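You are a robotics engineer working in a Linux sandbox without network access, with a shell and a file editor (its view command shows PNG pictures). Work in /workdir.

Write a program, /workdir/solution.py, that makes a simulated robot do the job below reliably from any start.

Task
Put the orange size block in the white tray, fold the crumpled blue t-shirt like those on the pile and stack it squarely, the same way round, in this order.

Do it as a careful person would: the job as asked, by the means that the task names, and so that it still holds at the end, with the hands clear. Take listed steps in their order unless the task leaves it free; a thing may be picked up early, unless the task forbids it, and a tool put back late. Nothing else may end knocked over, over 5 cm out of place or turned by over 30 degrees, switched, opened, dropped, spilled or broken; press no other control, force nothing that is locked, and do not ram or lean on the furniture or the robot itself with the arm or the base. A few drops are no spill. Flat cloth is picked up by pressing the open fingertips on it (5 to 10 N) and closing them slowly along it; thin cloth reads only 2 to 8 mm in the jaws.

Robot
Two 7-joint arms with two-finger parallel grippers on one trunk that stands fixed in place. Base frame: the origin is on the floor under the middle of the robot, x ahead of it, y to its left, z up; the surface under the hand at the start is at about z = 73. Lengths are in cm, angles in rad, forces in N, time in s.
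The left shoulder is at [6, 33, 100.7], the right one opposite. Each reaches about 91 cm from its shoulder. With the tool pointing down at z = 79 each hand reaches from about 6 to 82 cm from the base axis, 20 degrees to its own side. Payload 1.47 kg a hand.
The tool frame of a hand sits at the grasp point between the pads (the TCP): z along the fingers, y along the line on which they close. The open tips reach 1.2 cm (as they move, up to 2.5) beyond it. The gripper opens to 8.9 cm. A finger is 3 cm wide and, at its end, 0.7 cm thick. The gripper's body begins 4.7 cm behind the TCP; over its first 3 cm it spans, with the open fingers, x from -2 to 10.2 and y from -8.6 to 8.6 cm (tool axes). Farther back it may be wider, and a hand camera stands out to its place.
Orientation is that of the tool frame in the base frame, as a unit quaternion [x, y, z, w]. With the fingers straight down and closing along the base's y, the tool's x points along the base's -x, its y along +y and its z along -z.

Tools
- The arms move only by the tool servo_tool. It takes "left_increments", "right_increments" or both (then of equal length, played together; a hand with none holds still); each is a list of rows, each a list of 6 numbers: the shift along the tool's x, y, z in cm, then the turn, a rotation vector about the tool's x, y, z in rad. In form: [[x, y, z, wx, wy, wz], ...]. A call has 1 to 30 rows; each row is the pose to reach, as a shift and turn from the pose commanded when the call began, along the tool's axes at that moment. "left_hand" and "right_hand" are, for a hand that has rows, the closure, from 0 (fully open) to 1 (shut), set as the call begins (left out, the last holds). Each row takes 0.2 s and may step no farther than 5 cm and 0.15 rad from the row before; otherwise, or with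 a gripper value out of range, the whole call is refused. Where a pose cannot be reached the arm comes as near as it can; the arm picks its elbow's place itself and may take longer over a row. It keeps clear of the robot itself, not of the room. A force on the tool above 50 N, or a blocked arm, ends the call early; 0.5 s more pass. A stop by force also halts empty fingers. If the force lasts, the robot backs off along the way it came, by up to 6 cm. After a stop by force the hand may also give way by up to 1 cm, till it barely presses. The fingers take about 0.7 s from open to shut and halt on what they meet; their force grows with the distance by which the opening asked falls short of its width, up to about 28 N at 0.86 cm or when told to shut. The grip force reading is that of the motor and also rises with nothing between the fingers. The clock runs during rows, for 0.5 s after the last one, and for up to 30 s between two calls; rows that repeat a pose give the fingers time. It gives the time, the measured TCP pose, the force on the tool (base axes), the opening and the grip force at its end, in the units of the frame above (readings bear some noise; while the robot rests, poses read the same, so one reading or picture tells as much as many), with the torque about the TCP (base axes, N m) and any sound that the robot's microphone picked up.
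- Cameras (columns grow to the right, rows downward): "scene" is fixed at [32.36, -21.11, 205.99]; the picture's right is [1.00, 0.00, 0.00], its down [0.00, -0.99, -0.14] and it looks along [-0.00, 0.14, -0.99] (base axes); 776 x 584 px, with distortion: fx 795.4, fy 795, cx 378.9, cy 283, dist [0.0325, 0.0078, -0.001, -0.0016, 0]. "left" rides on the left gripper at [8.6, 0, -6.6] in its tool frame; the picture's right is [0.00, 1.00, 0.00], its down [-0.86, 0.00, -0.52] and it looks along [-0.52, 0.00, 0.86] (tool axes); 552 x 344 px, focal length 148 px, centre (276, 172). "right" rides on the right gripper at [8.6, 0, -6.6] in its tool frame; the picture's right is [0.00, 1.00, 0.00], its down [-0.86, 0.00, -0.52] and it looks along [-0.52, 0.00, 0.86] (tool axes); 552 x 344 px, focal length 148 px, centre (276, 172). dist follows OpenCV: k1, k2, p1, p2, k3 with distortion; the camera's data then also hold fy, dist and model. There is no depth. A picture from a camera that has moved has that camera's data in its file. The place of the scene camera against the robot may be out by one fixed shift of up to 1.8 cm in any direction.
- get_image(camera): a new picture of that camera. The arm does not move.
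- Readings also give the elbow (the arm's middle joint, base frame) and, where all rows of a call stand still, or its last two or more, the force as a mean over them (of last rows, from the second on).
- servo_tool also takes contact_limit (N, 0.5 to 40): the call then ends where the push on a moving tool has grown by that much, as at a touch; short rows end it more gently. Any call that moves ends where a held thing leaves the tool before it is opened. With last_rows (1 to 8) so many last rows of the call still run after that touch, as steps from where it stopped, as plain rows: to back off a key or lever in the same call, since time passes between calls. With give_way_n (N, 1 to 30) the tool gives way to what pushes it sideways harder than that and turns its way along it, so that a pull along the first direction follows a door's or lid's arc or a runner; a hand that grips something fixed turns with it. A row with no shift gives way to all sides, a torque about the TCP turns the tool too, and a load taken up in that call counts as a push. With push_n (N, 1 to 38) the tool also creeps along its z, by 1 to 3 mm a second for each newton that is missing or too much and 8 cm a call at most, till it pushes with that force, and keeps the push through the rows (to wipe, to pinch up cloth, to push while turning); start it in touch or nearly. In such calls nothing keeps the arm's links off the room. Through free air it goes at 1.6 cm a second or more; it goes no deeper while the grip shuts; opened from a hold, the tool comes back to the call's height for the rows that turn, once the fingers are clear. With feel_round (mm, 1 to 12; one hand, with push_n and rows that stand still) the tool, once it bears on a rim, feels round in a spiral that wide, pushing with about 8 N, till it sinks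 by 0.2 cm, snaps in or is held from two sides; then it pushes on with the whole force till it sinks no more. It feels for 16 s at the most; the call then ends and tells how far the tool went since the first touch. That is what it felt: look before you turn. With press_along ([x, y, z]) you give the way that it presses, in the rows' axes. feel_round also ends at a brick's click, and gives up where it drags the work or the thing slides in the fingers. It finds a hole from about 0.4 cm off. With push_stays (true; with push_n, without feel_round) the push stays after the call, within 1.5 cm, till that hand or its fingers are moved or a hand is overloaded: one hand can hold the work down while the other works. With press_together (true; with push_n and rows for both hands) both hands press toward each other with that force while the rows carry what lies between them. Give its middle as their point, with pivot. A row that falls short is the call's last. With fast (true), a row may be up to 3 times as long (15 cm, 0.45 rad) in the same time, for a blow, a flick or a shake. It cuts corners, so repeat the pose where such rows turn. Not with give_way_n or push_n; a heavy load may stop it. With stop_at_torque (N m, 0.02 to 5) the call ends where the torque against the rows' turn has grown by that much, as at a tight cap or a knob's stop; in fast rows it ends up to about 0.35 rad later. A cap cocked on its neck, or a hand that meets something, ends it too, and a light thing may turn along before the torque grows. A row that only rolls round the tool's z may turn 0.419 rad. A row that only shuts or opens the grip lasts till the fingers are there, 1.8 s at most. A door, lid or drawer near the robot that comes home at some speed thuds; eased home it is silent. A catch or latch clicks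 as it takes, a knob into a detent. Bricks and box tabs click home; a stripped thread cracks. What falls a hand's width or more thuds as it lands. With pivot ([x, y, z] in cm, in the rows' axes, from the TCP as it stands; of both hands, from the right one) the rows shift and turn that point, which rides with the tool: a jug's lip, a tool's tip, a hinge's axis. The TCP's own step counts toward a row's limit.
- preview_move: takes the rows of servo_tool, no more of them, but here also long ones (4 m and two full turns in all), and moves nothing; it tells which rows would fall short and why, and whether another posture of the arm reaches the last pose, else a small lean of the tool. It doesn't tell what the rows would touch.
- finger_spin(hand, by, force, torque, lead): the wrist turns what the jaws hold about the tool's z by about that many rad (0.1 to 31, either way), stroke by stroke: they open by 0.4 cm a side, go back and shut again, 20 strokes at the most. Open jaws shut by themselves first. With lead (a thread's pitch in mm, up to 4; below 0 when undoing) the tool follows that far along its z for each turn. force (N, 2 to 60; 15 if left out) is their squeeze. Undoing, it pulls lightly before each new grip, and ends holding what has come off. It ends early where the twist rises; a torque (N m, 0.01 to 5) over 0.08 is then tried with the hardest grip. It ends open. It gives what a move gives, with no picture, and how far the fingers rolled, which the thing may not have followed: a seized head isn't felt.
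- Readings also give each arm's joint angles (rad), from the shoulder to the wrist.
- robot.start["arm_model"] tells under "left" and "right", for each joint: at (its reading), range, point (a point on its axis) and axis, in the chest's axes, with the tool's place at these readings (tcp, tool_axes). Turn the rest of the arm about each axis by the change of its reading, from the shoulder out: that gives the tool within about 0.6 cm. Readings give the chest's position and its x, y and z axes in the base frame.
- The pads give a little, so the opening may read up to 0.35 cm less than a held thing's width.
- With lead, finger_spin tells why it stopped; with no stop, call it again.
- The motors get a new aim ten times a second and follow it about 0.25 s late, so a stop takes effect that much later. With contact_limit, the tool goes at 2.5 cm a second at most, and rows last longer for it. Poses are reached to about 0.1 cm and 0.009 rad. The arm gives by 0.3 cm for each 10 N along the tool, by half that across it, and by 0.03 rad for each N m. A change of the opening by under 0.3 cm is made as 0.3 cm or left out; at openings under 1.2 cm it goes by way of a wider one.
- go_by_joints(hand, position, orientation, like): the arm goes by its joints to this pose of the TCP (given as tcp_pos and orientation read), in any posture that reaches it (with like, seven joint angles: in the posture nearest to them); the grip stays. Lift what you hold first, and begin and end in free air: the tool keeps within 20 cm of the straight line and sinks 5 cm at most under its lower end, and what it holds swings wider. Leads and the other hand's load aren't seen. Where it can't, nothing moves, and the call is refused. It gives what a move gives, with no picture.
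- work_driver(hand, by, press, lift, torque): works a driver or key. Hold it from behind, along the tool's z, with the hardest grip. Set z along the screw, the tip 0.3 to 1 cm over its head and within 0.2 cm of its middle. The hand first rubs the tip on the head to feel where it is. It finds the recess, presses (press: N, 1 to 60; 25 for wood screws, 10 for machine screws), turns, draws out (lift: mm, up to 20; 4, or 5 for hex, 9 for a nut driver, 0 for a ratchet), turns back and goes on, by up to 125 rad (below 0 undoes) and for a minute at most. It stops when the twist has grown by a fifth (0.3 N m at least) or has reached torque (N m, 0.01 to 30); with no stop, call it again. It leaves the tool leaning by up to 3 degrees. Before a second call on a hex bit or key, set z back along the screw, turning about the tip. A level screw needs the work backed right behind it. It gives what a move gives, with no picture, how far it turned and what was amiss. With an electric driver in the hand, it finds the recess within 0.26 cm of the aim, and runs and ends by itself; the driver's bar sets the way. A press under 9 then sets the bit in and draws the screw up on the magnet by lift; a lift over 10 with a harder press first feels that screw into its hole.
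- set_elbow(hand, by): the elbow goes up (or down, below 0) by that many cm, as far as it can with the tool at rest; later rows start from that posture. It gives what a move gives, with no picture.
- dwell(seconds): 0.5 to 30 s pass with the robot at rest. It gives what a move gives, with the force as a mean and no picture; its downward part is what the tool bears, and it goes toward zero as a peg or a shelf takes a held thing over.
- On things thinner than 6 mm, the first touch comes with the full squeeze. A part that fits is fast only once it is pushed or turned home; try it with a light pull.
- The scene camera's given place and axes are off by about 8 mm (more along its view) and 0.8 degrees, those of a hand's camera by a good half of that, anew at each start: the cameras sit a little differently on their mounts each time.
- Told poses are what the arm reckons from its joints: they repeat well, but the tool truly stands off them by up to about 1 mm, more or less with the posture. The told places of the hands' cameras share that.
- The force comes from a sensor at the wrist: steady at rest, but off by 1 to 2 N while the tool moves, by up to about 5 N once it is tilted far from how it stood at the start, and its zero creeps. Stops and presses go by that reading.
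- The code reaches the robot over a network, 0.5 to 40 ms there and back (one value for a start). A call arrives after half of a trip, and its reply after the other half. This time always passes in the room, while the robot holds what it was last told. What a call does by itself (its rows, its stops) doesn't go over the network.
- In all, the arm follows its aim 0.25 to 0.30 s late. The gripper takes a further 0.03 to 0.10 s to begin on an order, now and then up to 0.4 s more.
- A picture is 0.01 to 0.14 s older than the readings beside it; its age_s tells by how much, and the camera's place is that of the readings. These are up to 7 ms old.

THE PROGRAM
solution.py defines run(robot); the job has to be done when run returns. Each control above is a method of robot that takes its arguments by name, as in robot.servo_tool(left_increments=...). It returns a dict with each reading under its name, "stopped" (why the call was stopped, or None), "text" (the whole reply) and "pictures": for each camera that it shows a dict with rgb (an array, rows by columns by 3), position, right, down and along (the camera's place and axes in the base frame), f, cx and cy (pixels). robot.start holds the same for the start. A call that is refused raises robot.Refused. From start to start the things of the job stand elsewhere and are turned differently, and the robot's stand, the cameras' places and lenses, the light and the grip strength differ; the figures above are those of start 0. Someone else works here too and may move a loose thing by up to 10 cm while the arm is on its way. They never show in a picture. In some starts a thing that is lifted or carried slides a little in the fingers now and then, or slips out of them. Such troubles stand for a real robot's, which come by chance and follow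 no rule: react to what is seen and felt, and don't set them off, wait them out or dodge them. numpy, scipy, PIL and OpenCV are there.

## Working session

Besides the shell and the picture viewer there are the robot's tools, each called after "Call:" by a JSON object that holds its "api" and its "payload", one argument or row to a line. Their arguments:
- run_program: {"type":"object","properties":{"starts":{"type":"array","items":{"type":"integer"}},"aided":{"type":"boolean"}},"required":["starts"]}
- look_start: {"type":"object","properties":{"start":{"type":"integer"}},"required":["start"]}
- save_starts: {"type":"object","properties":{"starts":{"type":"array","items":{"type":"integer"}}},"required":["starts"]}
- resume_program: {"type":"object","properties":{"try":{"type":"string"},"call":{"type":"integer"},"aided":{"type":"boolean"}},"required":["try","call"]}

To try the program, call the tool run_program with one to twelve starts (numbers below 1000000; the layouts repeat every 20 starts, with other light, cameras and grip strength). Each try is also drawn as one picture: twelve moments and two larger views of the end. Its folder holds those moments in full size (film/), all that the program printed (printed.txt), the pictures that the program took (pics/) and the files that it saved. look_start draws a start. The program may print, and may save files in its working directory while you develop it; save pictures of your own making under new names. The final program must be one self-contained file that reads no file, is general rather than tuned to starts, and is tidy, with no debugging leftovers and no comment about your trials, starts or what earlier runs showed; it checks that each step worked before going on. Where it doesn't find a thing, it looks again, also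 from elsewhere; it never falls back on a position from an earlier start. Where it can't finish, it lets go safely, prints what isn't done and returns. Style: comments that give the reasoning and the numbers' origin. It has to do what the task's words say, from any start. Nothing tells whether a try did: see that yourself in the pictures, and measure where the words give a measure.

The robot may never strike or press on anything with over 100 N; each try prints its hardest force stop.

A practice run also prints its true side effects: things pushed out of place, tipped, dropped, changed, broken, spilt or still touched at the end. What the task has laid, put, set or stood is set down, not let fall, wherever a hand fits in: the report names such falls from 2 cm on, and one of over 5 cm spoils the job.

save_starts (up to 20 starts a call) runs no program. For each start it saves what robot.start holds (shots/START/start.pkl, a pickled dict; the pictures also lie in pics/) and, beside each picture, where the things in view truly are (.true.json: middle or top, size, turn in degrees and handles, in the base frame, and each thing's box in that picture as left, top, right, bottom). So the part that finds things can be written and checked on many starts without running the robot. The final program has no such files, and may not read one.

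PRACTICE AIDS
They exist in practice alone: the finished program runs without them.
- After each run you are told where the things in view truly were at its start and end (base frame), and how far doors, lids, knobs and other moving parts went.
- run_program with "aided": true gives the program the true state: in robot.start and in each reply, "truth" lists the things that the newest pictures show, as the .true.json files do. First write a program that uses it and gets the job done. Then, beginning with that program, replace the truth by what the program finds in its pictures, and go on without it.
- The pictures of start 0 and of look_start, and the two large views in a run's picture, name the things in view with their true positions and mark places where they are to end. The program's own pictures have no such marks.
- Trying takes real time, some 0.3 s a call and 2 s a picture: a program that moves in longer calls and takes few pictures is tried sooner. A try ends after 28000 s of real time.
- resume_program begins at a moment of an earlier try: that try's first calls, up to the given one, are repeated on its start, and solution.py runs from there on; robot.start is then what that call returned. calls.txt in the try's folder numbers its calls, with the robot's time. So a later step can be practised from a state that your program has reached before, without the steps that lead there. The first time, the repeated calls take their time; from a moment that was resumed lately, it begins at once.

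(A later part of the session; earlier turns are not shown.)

View /workdir/dev/a.png

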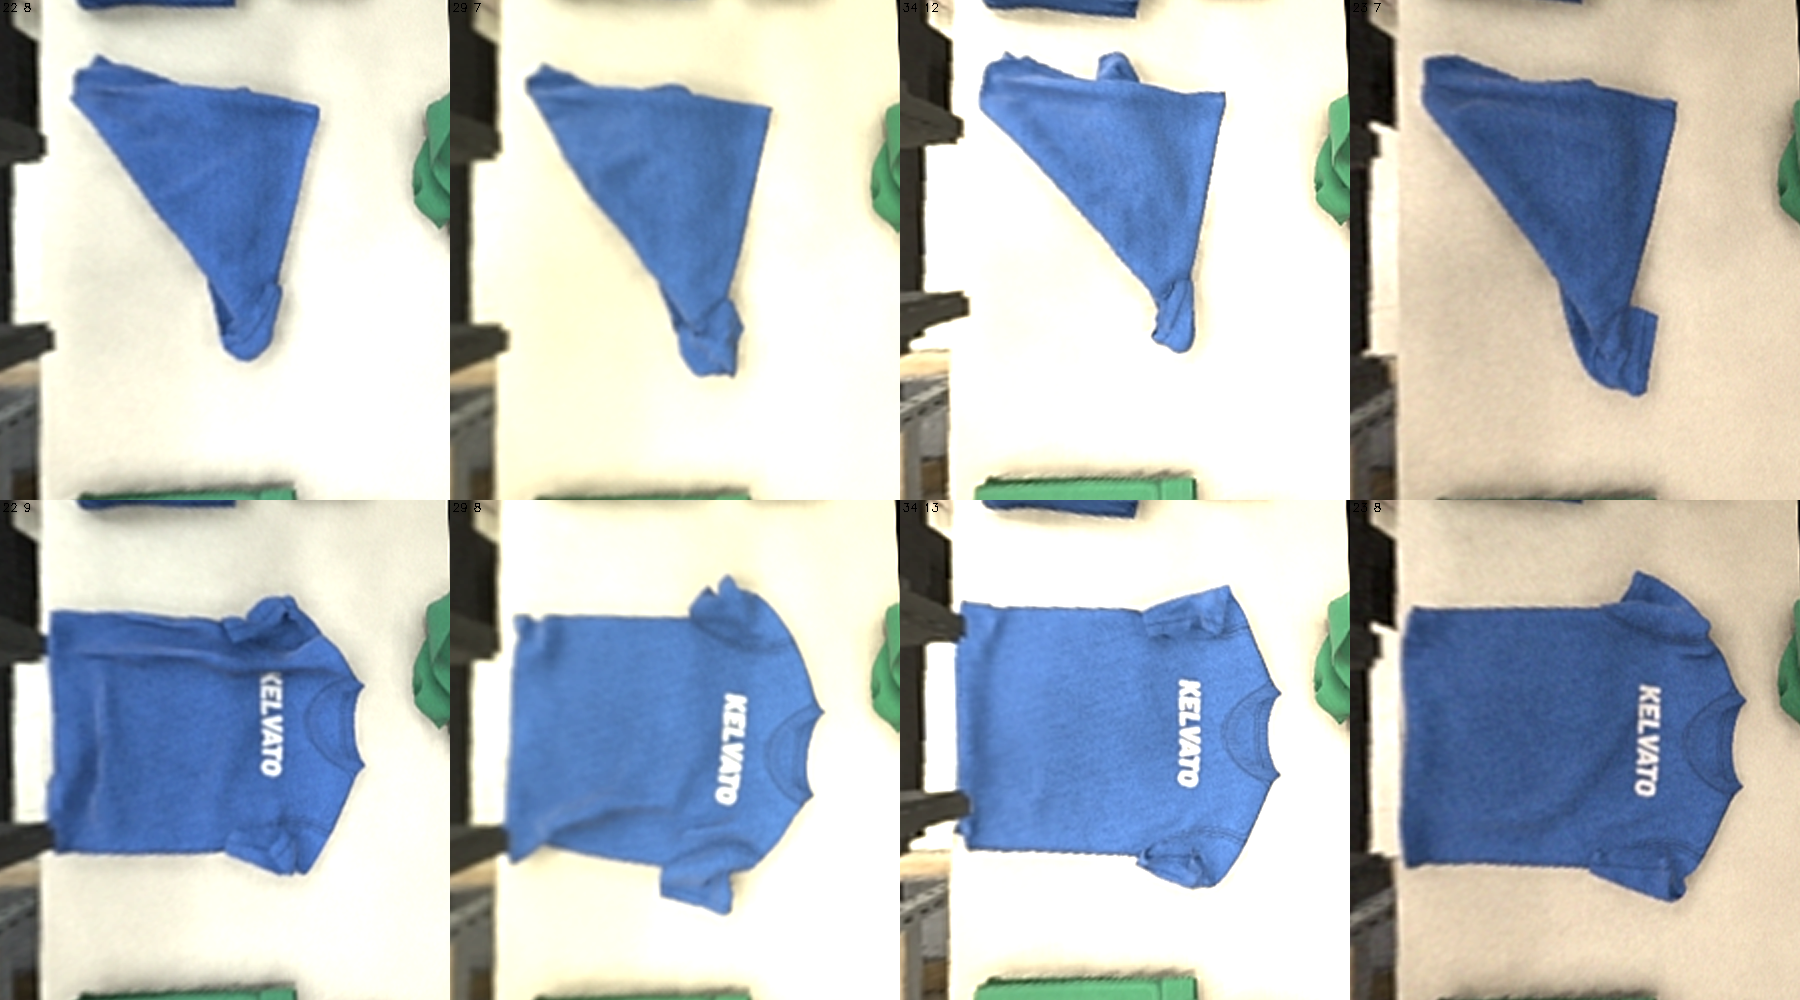

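```bash
cd /workdir; wc -l dev/main.py; sed -n 1,420p dev/main.py
```

```text
881 dev/main.py
"""Put the size block in the tray, then fold the crumpled t-shirt and stack it on the pile.

The shirt is shaken out by hanging it from points of its outline and laying it down again, until
it lies flat, face up, with its collar away from the robot like those on the pile. Each side is
folded under by lifting the crease until the side hangs down, and laying it back. The strip is then
lifted by its middle and laid on the pile, which folds the hem's half under in the same way.
Lengths are in cm, angles in degrees.
"""
from contextlib import suppress

import cv2
import numpy as np
from scipy.ndimage import gaussian_filter1d, map_coordinates
from scipy.optimize import least_squares
from scipy.spatial.transform import Rotation

TABLE = 73.0
SHOULDER = {'left': np.array([6., 33., 100.7]), 'right': np.array([6., -33., 100.7])}
MIRROR = {'left': 1, 'right': -1}  # the right arm's joints count the other way round
TIP = 2.5            # nearly shut fingertips stand this far beyond the TCP
OPENING = 8.9
MIDDLE = -30.        # y of the middle of the bare table, between the two piles
NEAR, FAR = 25., 71.  # x of the table's near edge and of the end of its bare part
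LEFT = 21.           # y of the table's left edge
PATIENCE = 400.      # s after which no new handling of the shirt is begun

# The shirt's pattern, measured flat: (way from the neck points towards the hem, way sideways).
LENGTH, HALF_WIDTH = 43.5, 16.25
NECKLINE = [(1.3, 7), (0, 5.4), (1.1, 3.8), (1.6, 0), (1.1, -3.8), (0, -5.4), (1.3, -7)]
SHOULDERS = [(3.7, 11.7), *NECKLINE, (3.7, -11.7)]
HEM = [(31, -HALF_WIDTH), (LENGTH, -HALF_WIDTH), (LENGTH, HALF_WIDTH), (31, HALF_WIDTH)]
# A shirt of the pile, in the same coordinates.
FOLDED_LENGTH, FOLDED_HALF_WIDTH, FOLDED_HEIGHT = 22.9, 9.45, 2.1
PILE_TOP = TABLE + 2 * FOLDED_HEIGHT
FOLDED = [(FOLDED_LENGTH, -FOLDED_HALF_WIDTH), (FOLDED_LENGTH, FOLDED_HALF_WIDTH),
          (2.5, FOLDED_HALF_WIDTH), *NECKLINE, (2.5, -FOLDED_HALF_WIDTH), (FOLDED_LENGTH - 1, -FOLDED_HALF_WIDTH)]
BLOCK_SIZE, BLOCK_HEIGHT = (7., 3.5), 2.8
TRAY_SIZE, TRAY_HEIGHT = (20., 10.), 2.2


class Setback(Exception):
    """A step did not work; the caller looks again and goes on from what it sees."""


def unit(angle):
    return np.array([np.cos(np.radians(angle)), np.sin(np.radians(angle))])


def heading(vector):
    return np.degrees(np.arctan2(vector[1], vector[0]))


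def wrap(angle, period=360.):
    return (angle + period / 2) % period - period / 2


def norm(vector):
    return np.linalg.norm(vector, axis=-1)


def aside(attempt):
    """How far to move a camera for another look."""
    return 5 * unit(120 * attempt) * (attempt > 0)


# ---------------------------------------------------------------------------------------- arms
# A hand's stance is [x, y, z of the fingertips, facing, lean x, lean y]. Facing is the heading of
# the camera's side, so the fingers close across it; lean (rad) is where the fingers point.

def bearing(hand, point):
    return heading(np.asarray(point[:2]) - SHOULDER[hand][:2])


def tool_axes(facing, lean):
    turn = Rotation.from_rotvec([lean[1], -lean[0], 0]) * Rotation.from_euler('z', facing, degrees=True)
    return turn.as_matrix() @ np.diag([1., -1., -1.])


def stance(hand, tip, facing, tilt=0., level=False):
    """The stance whose fingers tilt towards the camera's side as asked, and lean further only as far as
    reach demands; level keeps both fingertips equally high."""
    way = bearing(hand, tip)
    if level:
        way = facing if np.cos(np.radians(facing - way)) > 0 else facing + 180
    for angle in np.radians(np.arange(0, 82, 2)):
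        lean = angle * unit(way) + np.radians(tilt) * unit(facing)
        along = tool_axes(facing, lean)[:, 2]
        # The wrist joint lies 24.7 behind the TCP and 7.6 off its axis; 62 leaves the elbow bent.
        gap = SHOULDER[hand] - (np.asarray(tip) - (TIP + 24.7) * along)
        if np.hypot(gap @ along, norm(np.cross(gap, along)) - 7.6) < 62:
            break
    # The lowest corner of the gripper's body must stay above the table.
    if tip[2] + (tool_axes(facing, lean) @ [10.2, 0, -4.7 - TIP])[2] < TABLE + 1.5:
        raise Setback(f'the {hand} hand cannot reach there')
    # A leaning finger meets the table with its edge, which lies lower than its middle.
    return np.array([*tip[:2], tip[2] + 1.2 * np.sin(norm(lean)), facing, *lean])


class Hands:
    REST = {'left': (38., 28., 101.), 'right': (52., MIDDLE - 1, 110.5)}
    POSTURE = {'left': [.5, -.6, -.3, 2.3, -.1, 1.3, .1], 'right': [0, 0, .1, 1.6, 0, 1.6, 0]}

    def __init__(self, robot):
        self.robot, self.now = robot, robot.start
        self.setbacks = (Setback, robot.Refused)

    def pose(self, hand):
        return np.array(self.now[hand + '_tcp_pos']), Rotation.from_quat(self.now[hand + '_orientation']).as_matrix()

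    def stance(self, hand):
        tcp, axes = self.pose(hand)
        along = axes[:, 2]
        lean = unit(heading(along)) * np.arccos(min(1, -along[2]))
        facing = -heading(tool_axes(0, lean).T @ axes[:, 0])
        # The last joint tells which way round the wrist is wound.
        wound = bearing(hand, tcp) + MIRROR[hand] * np.degrees(self.now[hand + '_joint angles'][6])
        return np.array([*(tcp + TIP * along), wound + wrap(facing - wound), *lean])

    def gap(self, hand):
        return self.now[hand + '_finger_gap']

    def raised(self, hand, by):
        return self.stance(hand) + [0, 0, by, 0, 0, 0]

    def move(self, paths, step=4.5, gap=None, **options):
        """Take the hands together through their lists of stances; gap sets the jaws at the outset."""
        rows = {hand: [self.stance(hand)] for hand in paths}
        for goals in zip(*paths.values()):
            ways = [goal - rows[hand][-1] for hand, goal in zip(paths, goals)]
            turns = [np.hypot(np.radians(way[3]), norm(way[4:])) for way in ways]
            count = int(np.ceil(max(*(norm(way[:3]) / step for way in ways), max(turns) / .135, 1e-6)))
            for hand, goal in zip(paths, goals):
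                rows[hand] += list(np.linspace(rows[hand][-1], goal, count + 1)[1:])
        for first in range(1, len(rows[hand]), 30):
            order = dict(options)
            for hand in paths:
                tcp, axes = self.pose(hand)
                order[hand + '_increments'] = increments = []
                for row in rows[hand][first:first + 30]:
                    goal = tool_axes(row[3], row[4:])
                    shift = axes.T @ (row[:3] - TIP * goal[:, 2] - tcp)
                    increments.append([*shift.tolist(), *Rotation.from_matrix(axes.T @ goal).as_rotvec().tolist()])
                if gap is not None:
                    order[hand + '_hand'] = 1 - gap / OPENING
            self.now = self.robot.servo_tool(**order)
            if 'contact_limit' in options:
                continue
            if self.now['stopped']:
                raise Setback(self.now['stopped'])
            for hand in paths:
                if norm(self.stance(hand)[:3] - rows[hand][first:first + 30][-1][:3]) > 2.5:
                    raise Setback(f'the {hand} arm fell short')

    def jaws(self, hands, gap, rows=1, **options):
        for hand in hands:
            options.update({hand + '_increments': [[0.] * 6] * rows, hand + '_hand': 1 - gap / OPENING})
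        self.now = self.robot.servo_tool(**options)

    def resting(self, hand):
        return stance(hand, self.REST[hand], bearing(hand, self.REST[hand]))

    def unwind(self, hand):
        """Go to rest by the joints, elbow up and wrist in the middle of its range."""
        rest = self.resting(hand)
        axes = tool_axes(rest[3], rest[4:])
        self.now = self.robot.go_by_joints(
            hand=hand, position=(rest[:3] - TIP * axes[:, 2]).tolist(),
            orientation=Rotation.from_matrix(axes).as_quat().tolist(),
            like=self.POSTURE[hand])

    def withdraw(self):
        """Both hands to rest, straight up at first; the right camera then overlooks the table."""
        paths = {}
        for hand in SHOULDER:
            here, rest = self.stance(hand), self.resting(hand)
            if norm(here[:3] - rest[:3]) > 2 or abs(here[3] - rest[3]) > 5:
                paths[hand] = [self.raised(hand, np.clip(TABLE + 12 - here[2], 0, 9)), rest]
        if paths:
            self.move(paths)
        # Left to itself an elbow drifts inwards from move to move, until the arms are in each other's way.
        for hand in paths:
            if abs(self.now[hand + '_joint angles'][2]) > .85:
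                self.unwind(hand)

    def put_down(self):
        """Bring shut hands down to the bare table. They keep their distance, and rise to leave the pile."""
        poses = {hand: self.stance(hand) for hand in SHOULDER if self.gap(hand) < 1.5}
        shift = -14 - max(pose[1] for pose in poses.values())
        way = [(0, 36), (shift, 36), (shift, 4)] if shift < -8 else [(0, 4)]
        self.move({hand: [stance(hand, [x, y + sideways, TABLE + height], facing, min(0, np.degrees(unit(facing) @ lean)))
                          for sideways, height in way] for hand, (x, y, _, facing, *lean) in poses.items()})

    def let_go(self):
        """Put down any cloth that is still held, open, and come to rest in a known posture."""
        with suppress(*self.setbacks):
            if any(.05 < self.gap(hand) < 1.5 and self.stance(hand)[2] > TABLE + 4 for hand in SHOULDER):
                self.put_down()
        self.jaws(SHOULDER, 4.)
        with suppress(*self.setbacks):
            self.withdraw()
        for hand in SHOULDER:
            with suppress(*self.setbacks):
                self.unwind(hand)

    def look(self, hand):
        return self.robot.get_image(camera=hand)['pictures'][hand]

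    def pinch(self, spots, gap=3.5, surface=TABLE, thickness=.7):
        """Pinch up cloth at spots, {hand: (xy, facing, tilt)}: press with 7 N and shut while pressing."""
        over = {hand: stance(hand, [*xy, surface + thickness], *turn, level=True) for hand, (xy, *turn) in spots.items()}
        self.move({hand: [goal + [0, 0, 9, 0, 0, 0], goal] for hand, goal in over.items()}, gap=gap)
        # The tool goes no deeper while the jaws shut, so the push has to be there beforehand.
        for _ in range(4):
            self.jaws(spots, gap, rows=3, push_n=7)
            if all(-self.pose(hand)[1][:, 2] @ self.now[hand + '_force'] > 5 for hand in spots):
                break
        self.jaws(spots, 0, rows=2, push_n=7)
        self.check_hold(spots)

    def check_hold(self, hands):
        # Empty jaws read 0, a single layer reads 0.1 or more.
        for hand in hands:
            if self.gap(hand) < .05:
                raise Setback(f'the {hand} hand holds no cloth')

    def carry(self, paths, step=4.):
        self.move(paths, step, gap=0)
        self.check_hold(paths)


# -------------------------------------------------------------------------------------- seeing

class TopView:
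    """A hand camera's picture, redrawn as a map of the level z, in colours relative to the table's."""
    CELL = .25
    X, Y = np.meshgrid(np.arange(10, 95, CELL), np.arange(-75, 35, CELL))

    def __init__(self, picture, z):
        ray = np.stack([self.X, self.Y, np.full_like(self.X, z)], -1) - picture['position']
        depth = np.maximum(ray @ np.array(picture['along']), .1)
        column = picture['cx'] + picture['f'] * (ray @ np.array(picture['right'])) / depth - .5
        row = picture['cy'] + picture['f'] * (ray @ np.array(picture['down'])) / depth - .5
        self.rgb = cv2.remap(picture['rgb'], column.astype(np.float32), row.astype(np.float32), cv2.INTER_CUBIC)
        colour = cv2.GaussianBlur(self.rgb.astype(np.float32), (0, 0), .7) + 5
        # Most of what is bright and pale in front of the robot is the table.
        pale = (colour.min(-1) > 70) & (colour.max(-1) < 1.5 * colour.min(-1))
        pale &= (self.X > NEAR) & (self.X < 85) & (self.Y < LEFT)
        if pale.sum() < 200:
            raise Setback('the table is not in view')
        self.red, self.green, self.blue = np.moveaxis(colour / np.median(colour[pale], 0), -1, 0)
        # Log of blue over red: 0 on the table, 0.1 on the tray, 0.95 on the shirts, -1.5 on the block.
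        self.tint = np.log(self.blue / self.red)
        self.cloth = (self.tint > .33) & (self.blue > 1.18 * self.green) & (self.blue > .2)

    @classmethod
    def place(cls, cells):
        return np.asarray(cells) * cls.CELL + [cls.X[0, 0], cls.Y[0, 0]]

    @classmethod
    def cell(cls, points):
        return (np.asarray(points) - [cls.X[0, 0], cls.Y[0, 0]]) / cls.CELL

    @classmethod
    def within(cls, frame, along, across):
        """Mask of the cells that lie in the given ranges of a frame's coordinates."""
        u, v = np.moveaxis(frame.local(np.stack([cls.X, cls.Y], -1)), -1, 0)
        return (u > along[0]) & (u < along[1]) & (v > across[0]) & (v < across[1])

    def find_print(self, frame):
        """The middle of the white print in the frame's coordinates, or None if it does not show. It lies on
        the chest, 9 to 16 from the neck, and covers some 25 square cm."""
        chest = self.within(frame, (8, 17), (-6.5, 6.5))
        white = chest & (self.red > 1.8 * np.percentile(self.red[chest], 40))
        if white.sum() * self.CELL ** 2 < 6:
            return None
        return frame.local([self.X[white].mean(), self.Y[white].mean()])


class Frame:
    """Where a pattern lies on the table, and how far (rms) the outline strays from it."""

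    def __init__(self, origin, angle, misfit=0.):
        self.origin, self.angle, self.misfit = np.asarray(origin, float), wrap(angle), misfit
        self.axes = np.array([unit(angle), unit(angle + 90)])

    def world(self, points):
        return self.origin + np.asarray(points) @ self.axes

    def local(self, points):
        return (np.asarray(points) - self.origin) @ self.axes.T


def resample(points, step):
    points = np.asarray(points, float)
    way = np.r_[0, np.cumsum(norm(np.diff(points, axis=0)))]
    return np.stack([np.interp(np.arange(0, way[-1], step), way, axis) for axis in points.T], -1)


class Patch:
    """The largest patch of a mask, with its outline in anticlockwise steps of 0.5 cm."""
    STEP = .5

    def __init__(self, mask, name, least_area):
        mask = cv2.morphologyEx(mask.astype(np.uint8), cv2.MORPH_OPEN, np.ones((2, 2), np.uint8), anchor=(0, 0))
        contours = cv2.findContours(mask, cv2.RETR_EXTERNAL, cv2.CHAIN_APPROX_NONE)[0]
        contour = max(contours, key=cv2.contourArea, default=np.zeros((1, 1, 2), np.int32))
        self.area = cv2.contourArea(contour) * TopView.CELL ** 2
        if self.area < least_area:
            raise Setback(f'the {name} is not in view')
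        if cv2.contourArea(contour, oriented=True) < 0:
            contour = contour[::-1]
        filled = cv2.drawContours(np.zeros_like(mask), [contour], -1, 1, -1)
        self.points = TopView.place(np.argwhere(filled)[:, ::-1])
        self.middle = self.points.mean(0)
        line = gaussian_filter1d(TopView.place(contour[:, 0]), 1, axis=0, mode='wrap')
        self.outline = resample(np.vstack([line, line[:1]]), self.STEP)
        depth = [cv2.distanceTransform(m, cv2.DIST_L2, cv2.DIST_MASK_PRECISE) for m in (filled, 1 - filled)]
        self.depths = cv2.GaussianBlur(depth[0] - depth[1], (0, 0), .8) * TopView.CELL

    def depth(self, points):
        """How far points lie inside the outline."""
        return map_coordinates(self.depths, TopView.cell(points).T[::-1], order=1, mode='nearest')

    def refine(self, frame, *patterns):
        model = np.vstack([resample(pattern, self.STEP) for pattern in patterns])
        best = least_squares(lambda p: self.depth(Frame(p[:2], p[2]).world(model)), [*frame.origin, frame.angle],
                             loss='soft_l1', f_scale=.4, x_scale=[1, 1, 5], max_nfev=25)
        return Frame(best.x[:2], best.x[2], np.sqrt(np.mean(best.fun ** 2)))

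    def matches(self, pattern, count=4):
        """The frames in which a stretch of the outline follows the pattern, the best first."""
        model = resample(pattern, self.STEP) @ [1, 1j]
        line = self.outline @ [1, 1j]
        starts = np.arange(len(line))
        stretches = line[(starts[:, None] + np.arange(len(model))) % len(line)]
        middles = stretches.mean(1)
        turns = np.exp(1j * np.angle((stretches - middles[:, None]) @ np.conj(model - model.mean())))
        origins = middles - turns * model.mean()
        errors = np.mean(abs(stretches - origins[:, None] - turns[:, None] * model) ** 2, 1)
        dips = starts[(errors <= np.roll(errors, 1)) & (errors < np.roll(errors, -1))]
        frames = [self.refine(Frame([origins[i].real, origins[i].imag], np.angle(turns[i], deg=True)), pattern)
                  for i in dips[np.argsort(errors[dips])][:count]]
        return sorted(frames, key=lambda frame: frame.misfit)

    def straight_sides(self):
        """The sides of the hull that the outline follows closely from one sharp corner to the next, as
        (first corner, second corner), the clearest first."""
        corners = cv2.approxPolyDP(cv2.convexHull(self.outline.astype(np.float32)), 2.2, True)[:, 0].astype(float)
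        ways = np.roll(corners, -1, 0) - corners
        turns = wrap(heading(ways.T) - np.roll(heading(ways.T), 1))
        sides = []
        for corner, way, turn in zip(corners, ways, np.minimum(turns, np.roll(turns, -1))):
            depth = self.depth(resample([corner, corner + way], self.STEP))
            # A cm of waviness weighs as much as 8 degrees of bluntness; an armpit's notch is over 2 deep.
            if depth.min() > -2.1:
                sides.append((turn - 8 * np.ptp(depth), corner, corner + way))
        return [ends for clarity, *ends in sorted(sides, key=lambda side: -side[0]) if clarity > 44]

    def farthest(self, way, near=None, radius=4.):
        """The point of the outline that lies farthest along a direction, if asked only near a point."""
        line = self.outline
        if near is not None:
            distance = norm(line - near)
            line = line[distance < max(radius, distance.min() + 1)]
        return line[np.argmax(line @ way)]

    def ends(self):
        """The point of the outline farthest from the middle, and the one farthest from that."""
        first = self.outline[np.argmax(norm(self.outline - self.middle))]
        return first, self.outline[np.argmax(norm(self.outline - first))]

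    def inside(self, point, radius=3.):
        """The middle of the cloth round a point of the outline: near the edge, and safely on the cloth."""
        return self.points[norm(self.points - point) < radius].mean(0)

    def edge(self, frame, along, side):
        """How far the patch reaches to one side of a frame's axis, at some way along it."""
        local = frame.local(self.points)
        # The band is wider than the print's letters, which leave a notch where they reach the edge.
        band = local[abs(local[:, 0] - along) < 2.25, 1]
        if not len(band):
            raise Setback('the shirt is shorter than it should be')
        return np.percentile(side * band, 99.5) + TopView.CELL / 2


def find_block(view):
    """The orange patch whose size is nearest the block's; glare pales it, so its colour is judged loosely."""
    orange = (view.tint < -.25) & (view.red > .45) & (view.red > 1.15 * view.green)
    best = (3., None)
    for contour in cv2.findContours(orange.astype(np.uint8), cv2.RETR_EXTERNAL, cv2.CHAIN_APPROX_NONE)[0]:
        middle, size, angle = cv2.minAreaRect(view.place(contour[:, 0]).astype(np.float32))
        error = norm(np.sort(size)[::-1] - BLOCK_SIZE)
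        if error < best[0] and middle[0] > NEAR - 3:
            best = (error, Frame(middle, angle if size[0] > size[1] else angle + 90))
    if best[1] is None:
        raise Setback('the orange block is not in view')
    return best[1]


def find_tray(view):
    """The rectangle of the tray's size that covers the most white and has the most table round it."""
    visible = (view.blue > .55) & (abs(view.tint - .05) < .15) & (view.X > NEAR) & (view.Y < LEFT)
    white = np.where(visible, np.clip((view.tint - .05) * 20, -1, 1), 0).astype(np.float32)
    white[(view.blue < .95) & (white > 0)] = 0
    u, v = np.meshgrid(*[np.arange(-56, 57) * view.CELL] * 2)
    best = (0, None)
    for angle in range(0, 180, 4):
        outside = (abs(Frame([0, 0], angle).local(np.stack([u, v], -1))) - np.array(TRAY_SIZE) / 2).max(-1)
        kernel = np.where(outside < 0, 1., -1. * (outside < 1.5)) * view.CELL ** 2
        score = cv2.filter2D(white, -1, kernel.astype(np.float32), borderType=cv2.BORDER_CONSTANT)
        _, top, _, cell = cv2.minMaxLoc(score)
        if top > best[0]:
            best = (top, Frame(view.place(cell), angle))
    if best[0] < 60:
        raise Setback('the white tray is not in view')
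    return best[1]


# ----------------------------------------------------------------------------------------- job
```

```bash
cd /workdir; sed -n 420,881p dev/main.py
```

```text
class Job:
    def __init__(self, robot):
        self.hands = Hands(robot)
        self.pile = None
        self.on_pile = False
        self.laid = None
        self.random = np.random.default_rng(0)

    # ---- the block

    def overlook_pile(self, attempt=0):
        """A picture of the pile and the tray from the left hand, from a new place on each attempt."""
        self.hands.move({'left': [self.hands.raised('left', 4), stance('left', [*([38, 8] + aside(attempt)), 105], -150)]})
        return self.hands.look('left')

    def locate_block(self, picture):
        """The block's frame and the height of what it lies on: the pile if cloth surrounds it."""
        view = TopView(picture, PILE_TOP + BLOCK_HEIGHT)
        block = find_block(view)
        if view.cloth[view.within(block, (-5, 5), (-3.5, 3.5))].mean() > .15:
            return block, PILE_TOP
        return find_block(TopView(picture, TABLE + BLOCK_HEIGHT)), TABLE

    def block_in_tray(self, picture):
        tray = find_tray(TopView(picture, TABLE + TRAY_HEIGHT))
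        along, across = abs(tray.local(self.locate_block(picture)[0].origin))
        return along < 6.5 and across < 3

    def move_block(self, picture):
        hands = self.hands
        block, surface = self.locate_block(picture)
        tray = find_tray(TopView(picture, TABLE + TRAY_HEIGHT))
        # Things get moved while the arm travels, so hover and look until the block lies where expected.
        for _ in range(5):
            facing = -90 + wrap(block.angle + 90, 180)
            hands.move({'left': [stance('left', [*block.origin, surface + 9], facing)]}, gap=6.5)
            aim = block
            block, surface = self.locate_block(hands.look('left'))
            if norm(block.origin - aim.origin) < 1.2 and abs(wrap(block.angle - aim.angle, 180)) < 8:
                break
        else:
            raise Setback('the block does not lie still')
        # At this opening the tips end 0.5 short of where they are when shut, so they just clear the surface.
        hands.move({'left': [stance('left', [*block.origin, surface + height], facing) for height in (4, .6)]}, 2.5)
        hands.jaws(['left'], 0)
        if not 2.8 < hands.gap('left') < 4.2:
            raise Setback('the block is not between the jaws')
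        # Carry it just clear of the pile and the rim, in case it slips.
        height = max(surface, TABLE + TRAY_HEIGHT) + 1.4
        hands.move({'left': [hands.raised('left', height - surface - .6)]}, 2)
        for _ in range(4):
            facing = -90 + wrap(tray.angle + 90, 180)
            hands.move({'left': [stance('left', [*tray.origin, height], facing)]}, 3.5)
            aim, tray = tray, find_tray(TopView(hands.look('left'), TABLE + TRAY_HEIGHT))
            note('tray', aim.origin, tray.origin, tray.angle)
            if (abs(aim.local(tray.origin)) < (4, 1.5)).all():
                break
        else:
            raise Setback('the tray does not stand still')
        if hands.gap('left') < 2.8:
            raise Setback('the block slipped out')
        hands.move({'left': [stance('left', [*aim.origin, TABLE + 2.2], facing)]}, 1.5)
        hands.move({'left': [hands.raised('left', -2.2)]}, .3, contact_limit=3)
        hands.jaws(['left'], 5.2)
        hands.move({'left': [hands.raised('left', 8)]}, 3)

    def put_block_in_tray(self):
        picture = self.hands.look('left')
        for attempt in range(6):
            try:
                if self.block_in_tray(picture):
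                    return True
                self.move_block(picture)
                picture = self.overlook_pile()
            except self.hands.setbacks as setback:
                note('SETBACK', setback)
                with suppress(*self.hands.setbacks):
                    self.put_block_down()
                    picture = self.overlook_pile(attempt + 1)
        return False

    def put_block_down(self):
        hands = self.hands
        if hands.stance('left')[2] < TABLE + 10:
            if hands.now['left_finger_force'] > 5 and hands.gap('left') > 2:
                hands.move({'left': [hands.raised('left', -7)]}, .4, contact_limit=3)
            hands.jaws(['left'], 6.5)
            hands.move({'left': [hands.raised('left', 6)]})

    # ---- looking at the shirts

    def view_pile(self, z, attempt=0):
        """The pile from above, seen by the camera that also sees the shirt, so that its errors cancel."""
        spot = np.array([36., 4.]) if self.pile is None else self.pile.world([12, 0]) - [4, 0]
        self.hands.withdraw()
        self.hands.move({'right': [stance('right', [*(spot + aside(attempt)), 107], 0)]})
        view = TopView(self.hands.look('right'), z)
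        return view, Patch(view.cloth & (view.Y > spot[1] - 22), 'pile', 300)

    def locate_pile(self):
        for attempt in range(4):
            try:
                view, patch = self.view_pile(PILE_TOP - 1, attempt)
            except Setback:
                continue
            frames = [frame for frame in patch.matches(FOLDED) if abs(frame.angle) > 135 and frame.misfit < 1.2]
            if frames:
                self.pile = frames[0]
                note('pile', self.pile.origin, self.pile.angle, self.pile.misfit, TopView(self.hands.look('right'), PILE_TOP).find_print(self.pile), view=view, lines=[self.pile.world(FOLDED)])
                return
        raise Setback('the pile is not in view')

    def beside_pile(self):
        """The y at which the bare table begins: the lower shirt sticks out up to 2.5 under the upper one."""
        return self.pile.world([FOLDED_LENGTH / 2, 0])[1] - FOLDED_HALF_WIDTH - 2.5

    def survey(self):
        """A map of the table from the right hand's resting place, or from nearby, and the shirt in it."""
        self.hands.withdraw()
        for attempt in range(4):
            if attempt:
                self.hands.move({'right': [self.hands.resting('right') + [*aside(attempt), 0, 0, 0, 0]]})
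            try:
                view = TopView(self.hands.look('right'), TABLE + .4)
                pile = (view.X < self.pile.origin[0] + 2) & (view.Y > self.beside_pile())
                return view, Patch(view.cloth & ~pile, 'shirt', 60)
            except Setback:
                continue
        raise Setback('the shirt is not in view')

    # ---- spreading the shirt

    def streak(self, spot, facing, surface=TABLE):
        """Hang the shirt from one point and draw it out across the table: the far end is then a corner."""
        own = bearing('right', spot)
        facing = own + wrap(facing - own, 180)
        self.hands.pinch({'right': (spot, facing)}, 4, surface, 1.2)
        # No two points of the shirt lie more than 49 apart.
        start, end = np.array([57., -11.]), np.array([37., -53.])
        path = [self.hands.raised('right', 12), stance('right', [*(spot + start) / 2, TABLE + 45], 20),
                stance('right', [*start, TABLE + 51], 20), stance('right', [*start, TABLE + 48], 20),
                stance('right', [*(start + end) / 2, TABLE + 25], 20), stance('right', [*end, TABLE + 2.5], 20)]
        self.hands.carry({'right': path}, 4.5)
        self.hands.jaws(['right'], 4)

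    @staticmethod
    def reaches(left, right):
        """Whether the left hand reaches its point and the arms stay 11 apart, seen from above."""
        arm = np.linspace(SHOULDER['right'][:2], right, 30)
        other = np.linspace(SHOULDER['left'][:2], left, 30)
        return norm(left - SHOULDER['left'][:2]) < 82 and norm(arm[:, None] - other).min() > 11

    def share(self, points):
        """Two points in the order in which the left and the right hand can take them, if they can."""
        pairs = sorted([points, points[::-1]], key=lambda pair: -pair[0][1])
        return next((pair for pair in pairs if self.reaches(*pair)), None)

    def hold(self, left, right, drop, to_turn=False):
        """Pinch two points and hang the shirt from them. Returns a function that gives both stances for
        the middle of the hands, their height and the heading from the left hand to the right one."""
        span, turn = norm(right - left), -90 + wrap(heading(right - left) + 90)
        # The jaws close across the line between the hands. The left camera faces the right hand, which lets
        # that arm lean far; the right one faces it too unless that would wind up the wrist or is too tight.
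        back = 180 if span > 26 and turn < -50 and not to_turn or turn < -130 else 0
        # Far out, the left hand has to face nearly the way it leans.
        own = bearing('left', left)
        skew = np.clip(turn, own - 17, own + 17) - turn if norm(left - SHOULDER['left'][:2]) > 64 else 0
        skew *= turn > -150
        self.hands.pinch({'left': (left, turn + skew), 'right': (right, turn + back)})

        def both(middle, height, turn, skew=0.):
            half = unit(turn) * span / 2
            return (stance('left', [*(middle - half), TABLE + height], turn + skew),
                    stance('right', [*(middle + half), TABLE + height], turn + back))

        start, goal = (left + right) / 2, np.array([44., MIDDLE + 3])
        self.follow([both(start, 10, turn, skew)] +
                    [both(start + f * (goal - start), 10 + f * (drop - 5), turn - f * (90 + turn), (1 - f) * skew)
                     for f in (.33, .67, 1)])
        return both

    def follow(self, pairs, step=4.):
        self.hands.carry({'left': [pair[0] for pair in pairs], 'right': [pair[1] for pair in pairs]}, step)

    def lay(self, left, right, drop, start, way):
        """Hang the shirt from two points and lay it from x = start, away from the robot (way 1) or towards
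        it (-1). The hands sink as fast as they go on, so the cloth is neither dragged nor doubled."""
        both = self.hold(left, right, drop)
        heights = [drop + 4, drop + 1, *np.linspace(drop - 1, 2.5, 5), 1.2]
        ways = [0, 0, *np.linspace(2.5, drop - .5, 5), drop + 1.5]
        self.follow([both(np.array([start + way * x, MIDDLE]), height, -90) for x, height in zip(ways, heights)])
        self.hands.jaws(SHOULDER, 4)
        return np.array([start + way * ways[-1], MIDDLE])

    # Each of the next three notes where the hands let go, headed the way in which the hem is to be expected.

    def stretch(self, left, right, way):
        # Between points as far apart as the sleeves' ends the shirt hangs only 32 deep.
        drop = np.interp(norm(left - right), (32, 43), (LENGTH - 4, 32))
        self.laid = Frame(self.lay(left, right, drop, (NEAR + FAR) / 2 - way * (drop + 1.5) / 2, way), 90 + 90 * way)

    def lay_from_hem(self, left, right):
        self.laid = Frame(self.lay(left, right, LENGTH - 2, FAR - .3, -1), 180)

    def quarter_turn(self, left, right):
        """Half of the way of a far hem to the near side. The hands cannot cross, so they put it down on the
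        left, nearly along x, where either hand reaches either corner and they can change places."""
        both = self.hold(left, right, LENGTH - 2, to_turn=True)
        # The shoulders are heaped up in the middle first, so that the corners come to lie clear of them.
        way = [(46, -36, 42, -90), (46, -36, 21, -88), (46, -30, 12, -62), (45, -20, 5, -30), (44.5, -13, 1.2, -10)]
        self.follow([both(np.array([x, y]), height, turn) for x, y, height, turn in way])
        self.hands.jaws(SHOULDER, 4)
        self.laid = Frame([44.5, -13], 80)

    def find_hem(self, shirt, last):
        """The shirt's frame as its hem gives it. Where one is expected, a corner may be tucked under."""
        if last == 'quarter_turn':
            return Frame(self.laid.world([2 - LENGTH, 0]), self.laid.angle)
        if shirt.area > 700:
            if self.laid:
                beyond = self.laid.local(shirt.outline)[:, 0].max()
                hem = shirt.refine(Frame(self.laid.world([beyond - LENGTH, 0]), self.laid.angle), HEM)
                if hem.misfit < 1.7 and abs(wrap(hem.angle - self.laid.angle)) < 10:
                    return hem
            hem = shirt.matches(HEM)[0]
            if hem.misfit < .6:
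                return hem
        if last == 'stretch':
            # No other edge is straight for so long, but for the fold that hung between the hands.
            for first, second in shirt.straight_sides():
                angle = heading(second - first) - 90
                if 21 < norm(second - first) < 34 and abs(wrap(angle - self.laid.angle)) < 155:
                    return Frame((first + second) / 2 - LENGTH * unit(angle), angle)
        return None

    @staticmethod
    def hem_spots(shirt, hem):
        return [shirt.inside(shirt.farthest(hem.axes.T @ (1, side), hem.world([LENGTH, side * HALF_WIDTH])), 3.7)
                for side in (-1, 1)]

    def side_spots(self, shirt):
        """Two corners that lie opposite have been laid down, so a third one sticks out at the side. With
        the farther of the two it makes a side of the shirt, mostly the one from sleeve to sleeve."""
        aside = self.laid.local(shirt.outline)[:, 0]
        tips = [shirt.farthest(self.laid.axes.T @ (-.7, side)) for side in (1, -1)]
        pairs = [(point, tip) for point in shirt.outline[aside > .8 * aside.max()] for tip in tips]
        return [shirt.inside(point) for point in max(pairs, key=lambda pair: norm(pair[0] - pair[1]))]

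    @staticmethod
    def flat_frame(shirt, hem):
        """The shirt's frame if the hem is whole, the neck lies where it belongs and both sleeves are out."""
        neck = shirt.refine(hem, SHOULDERS)
        along, across = hem.local(neck.origin)
        frame = Frame(neck.origin, heading(hem.world([LENGTH, 0]) - neck.origin))
        sideways = frame.local(shirt.outline)[:, 1]
        note('flat?', neck.misfit, hem.misfit, along, across, neck.origin, neck.angle, hem.angle, sideways.max(), sideways.min())
        if neck.misfit < .45 and hem.misfit < .8 and -2 < along < 3.5 and abs(across) < 3 \
                and min(sideways.max(), -sideways.min()) > HALF_WIDTH + 2:
            return frame
        return None

    @staticmethod
    def sleeve_spots(shirt, hem):
        return [shirt.inside(shirt.farthest(hem.axes.T @ (-.4, side))) for side in (1, -1)]

    def next_move(self, view, shirt, done):
        """The name of the move that brings the shirt nearer to lying flat, and its arguments.

        The rim of cloth beyond a pinch stays doubled back if the shirt turns over in the hands. It falls
        out of a sleeve but stays in a hem, so the shirt is only ever turned over by its sleeves."""
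        hem = self.find_hem(shirt, done[-1])
        if hem:
            corners, sleeves = self.hem_spots(shirt, hem), self.sleeve_spots(shirt, hem)
            sleeves = norm(sleeves[0] - sleeves[1]) > 28 and self.share(sleeves)
            face_up = view.find_print(hem) is not None
            flat = done[-1] == 'lay_from_hem' and face_up and self.flat_frame(shirt, hem)
            if flat:
                return 'flat', flat
            if done[-12:].count('lay_from_hem') > 3 and 'streak' not in done[-12:] or done[-2:] == ['setback'] * 2:
                return None
            if done[-1] == 'lay_from_hem':
                return sleeves and ('stretch', *sleeves, 1 if face_up else -1)
            if self.reaches(*corners):
                return 'lay_from_hem', *corners
            if self.reaches(*corners[::-1]):
                return 'quarter_turn', *corners[::-1]
            if sleeves:
                return 'stretch', *sleeves, 1
        if done[-1] == 'streak':
            ends = shirt.ends()
            # Opposite corners lie 43 to 49 apart; if a second streak is no longer, a shorter one has to do.
            long = norm(ends[0] - ends[1]) > (36 if done[-2] == 'streak' else 42)
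            spots = long and self.share([shirt.inside(end, 3.5) for end in ends])
            return spots and ('stretch', *spots, 1)
        # Flat, it covers 1400 square cm. If stretching leaves it small it is twisted, which a streak undoes.
        twisted = shirt.area < 640 and done[-2:] == ['stretch'] * 2
        if done[-1] == 'stretch' and not twisted and done[-5:] != ['stretch'] * 5:
            spots = self.share(self.side_spots(shirt))
            return spots and ('stretch', *spots, 1)
        return None

    def fresh_start(self, shirt, done):
        """Where to take the shirt for a streak. After a streak that is its free end, on the left."""
        ends = shirt.ends()
        tip = max(ends, key=lambda end: end[1]) if done[-1] == 'streak' else ends[0]
        if done[-3:] == ['streak'] * 3 or done[-2:] == ['setback'] * 2:
            tip = shirt.farthest(unit(self.random.uniform(0, 360)))
        # A rounded fold rolls away from under the fingers, so after a miss they go farther in.
        return 'streak', shirt.inside(tip, 7 if done[-1] == 'setback' else 3), heading(tip - shirt.inside(tip, 9))

    def spread(self):
        """Handle the shirt until it lies flat, face up, collar far. Returns its frame."""
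        done, self.laid = ['start'], None
        done = _S.pop('done', done)  # dev
        while True:
            view, shirt = self.survey()
            name, *arguments = self.next_move(view, shirt, done) or self.fresh_start(shirt, done)
            hem = self.find_hem(shirt, done[-1]) or shirt.matches(HEM)[0]; note('spread', name, f'hem {hem.misfit:.2f} ends {norm(np.subtract(*shirt.ends())):.1f} area {shirt.area:.0f}', view=view, lines=[hem.world(SHOULDERS), hem.world(HEM)], marks=[m for m in arguments if isinstance(m, np.ndarray)])  # dev
            if name == 'flat':
                return arguments[0]
            if self.out_of_time():
                raise Setback('the shirt would not lie flat')
            self.laid = None
            try:
                getattr(self, name)(*arguments)
                done.append(name)
            except self.hands.setbacks as setback:
                note('SETBACK', setback)
                self.hands.let_go()
                done.append('setback')

    # ---- folding

    def track(self, frame, *sides):
        """Look again and follow the shirt by its neck and by those sides that are not folded yet."""
        view, shirt = self.survey()
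        seams = [[(24, side * HALF_WIDTH), (40, side * HALF_WIDTH)] for side in sides]
        found = shirt.refine(frame, NECKLINE, *seams)
        note('track', found.origin, found.angle, found.misfit, view=view, lines=[found.world(NECKLINE)])
        if found.misfit > 1.1 or norm(found.origin - frame.origin) > 5:
            raise Setback('the collar is out of place')
        return shirt, found if sides else Frame(found.origin, frame.angle)

    def tuck(self, shirt, frame, goal, crease, way):
        """Fold one side under: pinch both ends of the crease, lift it till the side hangs down, and lay it
        back. The way gives (cm outward of the crease's place in the goal frame, height)."""
        side = np.sign(crease)
        hem = min(frame.local(shirt.points)[:, 0].max() - 2.4, frame.origin[0] - NEAR - 2.5, 40.5)
        # The jaws close across the crease, so that the pinched pleat is a part of it. The right camera
        # keeps away from the far things, as far as its wrist turns.
        ends, facing = {'left': (hem, crease + .4 * side), 'right': (4.9, crease)}, {'left': 0, 'right': 163}
        self.hands.pinch({hand: (frame.world(ends[hand]), facing[hand]) for hand in SHOULDER})
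        # Without a sleeve the hem's end needs less room. With that and a lean the left wrist clears the right arm.
        share = {'left': .8, 'right': 1}
        paths = {hand: [self.hands.raised(hand, 3) + [*(-2 * side * frame.axes[1]), 0, 0, 0, 0]] +
                       [stance(hand, [*goal.world(np.add(ends[hand], (0, side * out * share[hand]))),
                                      TABLE + height * share[hand]], facing[hand]) for out, height in way]
                 for hand in SHOULDER}
        if side < 0:
            for step, lean in zip(paths['left'], (8, 25, 25, 20, 15, 10, 10)):
                step[5] -= np.radians(lean)
        self.hands.carry(paths, 2.5)
        self.hands.jaws(SHOULDER, 3.5)

    @staticmethod
    def check_edge(shirt, frame, side):
        """A folded side has to run straight, a little within those of the pile: it widens on the way there."""
        edge = np.array([shirt.edge(frame, along, side) for along in range(6, 41, 3)])
        note('edge', side, edge)
        if edge.min() < 5 or edge.max() > FOLDED_HALF_WIDTH + 1.8:
            raise Setback('a side is not folded under')

    def fold_sides(self, frame):
        """Fold both sides under. The first fold also draws the shirt to where both hands reach the second."""
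        shirt, frame = self.track(frame, 1, -1)
        goal = Frame([70., min(-18.3, self.beside_pile() - 12)], 180)
        self.tuck(shirt, frame, goal, -7.9, [(-15.3, 17.5), (-14.5, 17.5), (-9, 9), (-4, 4.5), (-1.5, 2.5), (0, 1.5)])
        shirt, frame = self.track(goal, 1)
        self.check_edge(shirt, frame, -1)
        # Nothing draws the second fold tight, and it comes to lie 1 short of its pinches.
        self.tuck(shirt, frame, frame, 9., [(-8, 10), (-14.5, 14), (-15, 13.5), (-11, 8.5), (-7, 4.5), (-3, 2.5), (.5, 1.5)])
        return frame

    def stack(self, frame):
        """Lift the strip by the line of its last fold and lay it on the pile, from the collar's end on."""
        self.locate_pile()
        shirt, frame = self.track(frame)
        for side in (-1, 1):
            self.check_edge(shirt, frame, side)
        # Pinched near the edges, the hanging sleeves would swing the side folds open. So the hands
        # work close together, over the sleeves' weight, and lean apart to make room for each other.
        fold, span, tilt = FOLDED_LENGTH + .4, 9., -13
        middle = (shirt.edge(frame, fold, 1) - shirt.edge(frame, fold, -1)) / 2

        def both(frame, along, across, z):
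            return [stance(hand, [*frame.world([along, across - MIRROR[hand] * span / 2]), z],
                           wrap(frame.angle - MIRROR[hand] * 90), tilt) for hand in SHOULDER]

        self.hands.pinch({hand: (spot[:2], spot[3], tilt) for hand, spot in zip(SHOULDER, both(frame, fold, middle, TABLE))},
                         4, thickness=1.5)
        # Going towards the collar peels that half off the table without dragging the sleeves.
        self.follow([both(frame, fold - 5, middle, TABLE + 13), both(frame, fold - 12, middle, TABLE + 25)], 3)
        self.on_pile = True
        self.follow([both(self.pile, -1, 0, PILE_TOP + 24.5)], 3)
        way = ((-1, 22), (2.5, 19.5), (9.5, 13.3), (17, 6), (21, 3), (22, 2))
        self.follow([both(self.pile, along, 0, PILE_TOP + height) for along, height in way], 2.5)
        self.hands.jaws(SHOULDER, 3.5)

    def check_stack(self):
        """The print has to show where the pile's did, and no edge may stand out beyond the pile's."""
        view, patch = self.view_pile(PILE_TOP + 1.5)
        along, across = self.pile.local(patch.outline).T
        beyond = max(-along.min(), along.max() - FOLDED_LENGTH, abs(across).max() - FOLDED_HALF_WIDTH)
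        chest = TopView(self.hands.look('right'), PILE_TOP + 3).find_print(self.pile)
        note('result', along.min(), along.max(), across.min(), across.max(), chest, view=view, lines=[self.pile.world(FOLDED)])
        if beyond > 2.5 or np.ptp(across) > 2 * FOLDED_HALF_WIDTH + 2.5 or chest is None or abs(chest - (11.9, 0)).max() > 2.5:
            raise Setback('the shirt does not lie squarely on the pile')

    def take_off_pile(self):
        """Draw a shirt that lies badly on the pile back to the table, unless a part of it is there already."""
        try:
            self.survey()
        except Setback:
            self.streak(self.pile.world([FOLDED_LENGTH / 2, 0] + aside(self.random.integers(4))), 0, PILE_TOP + 1.5)
        self.on_pile = False

    def out_of_time(self):
        return self.hands.now['time_s'] > PATIENCE

    def fold_and_stack(self):
        """Returns what went wrong in the last attempt, or None when the shirt is stacked."""
        while True:
            try:
                if self.on_pile:
                    self.take_off_pile()
                if self.pile is None:
                    self.hands.unwind('right')
                    self.locate_pile()
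                self.stack(self.fold_sides(self.spread()))
                self.check_stack()
                self.hands.withdraw()
                return None
            except self.hands.setbacks as setback:
                note('SETBACK', setback)
                self.hands.let_go()
                if self.out_of_time():
                    return setback

    def do(self):
        """Returns what is left undone, if anything."""
        if not self.put_block_in_tray():
            self.hands.let_go()
            return 'the block is not in the tray, and the shirt is not folded'
        setback = self.fold_and_stack()
        return setback and f'the shirt is not neatly stacked: {setback}'


def run(robot):
    left_over = Job(robot).do()
    if left_over:
        print('Not done:', left_over)
```

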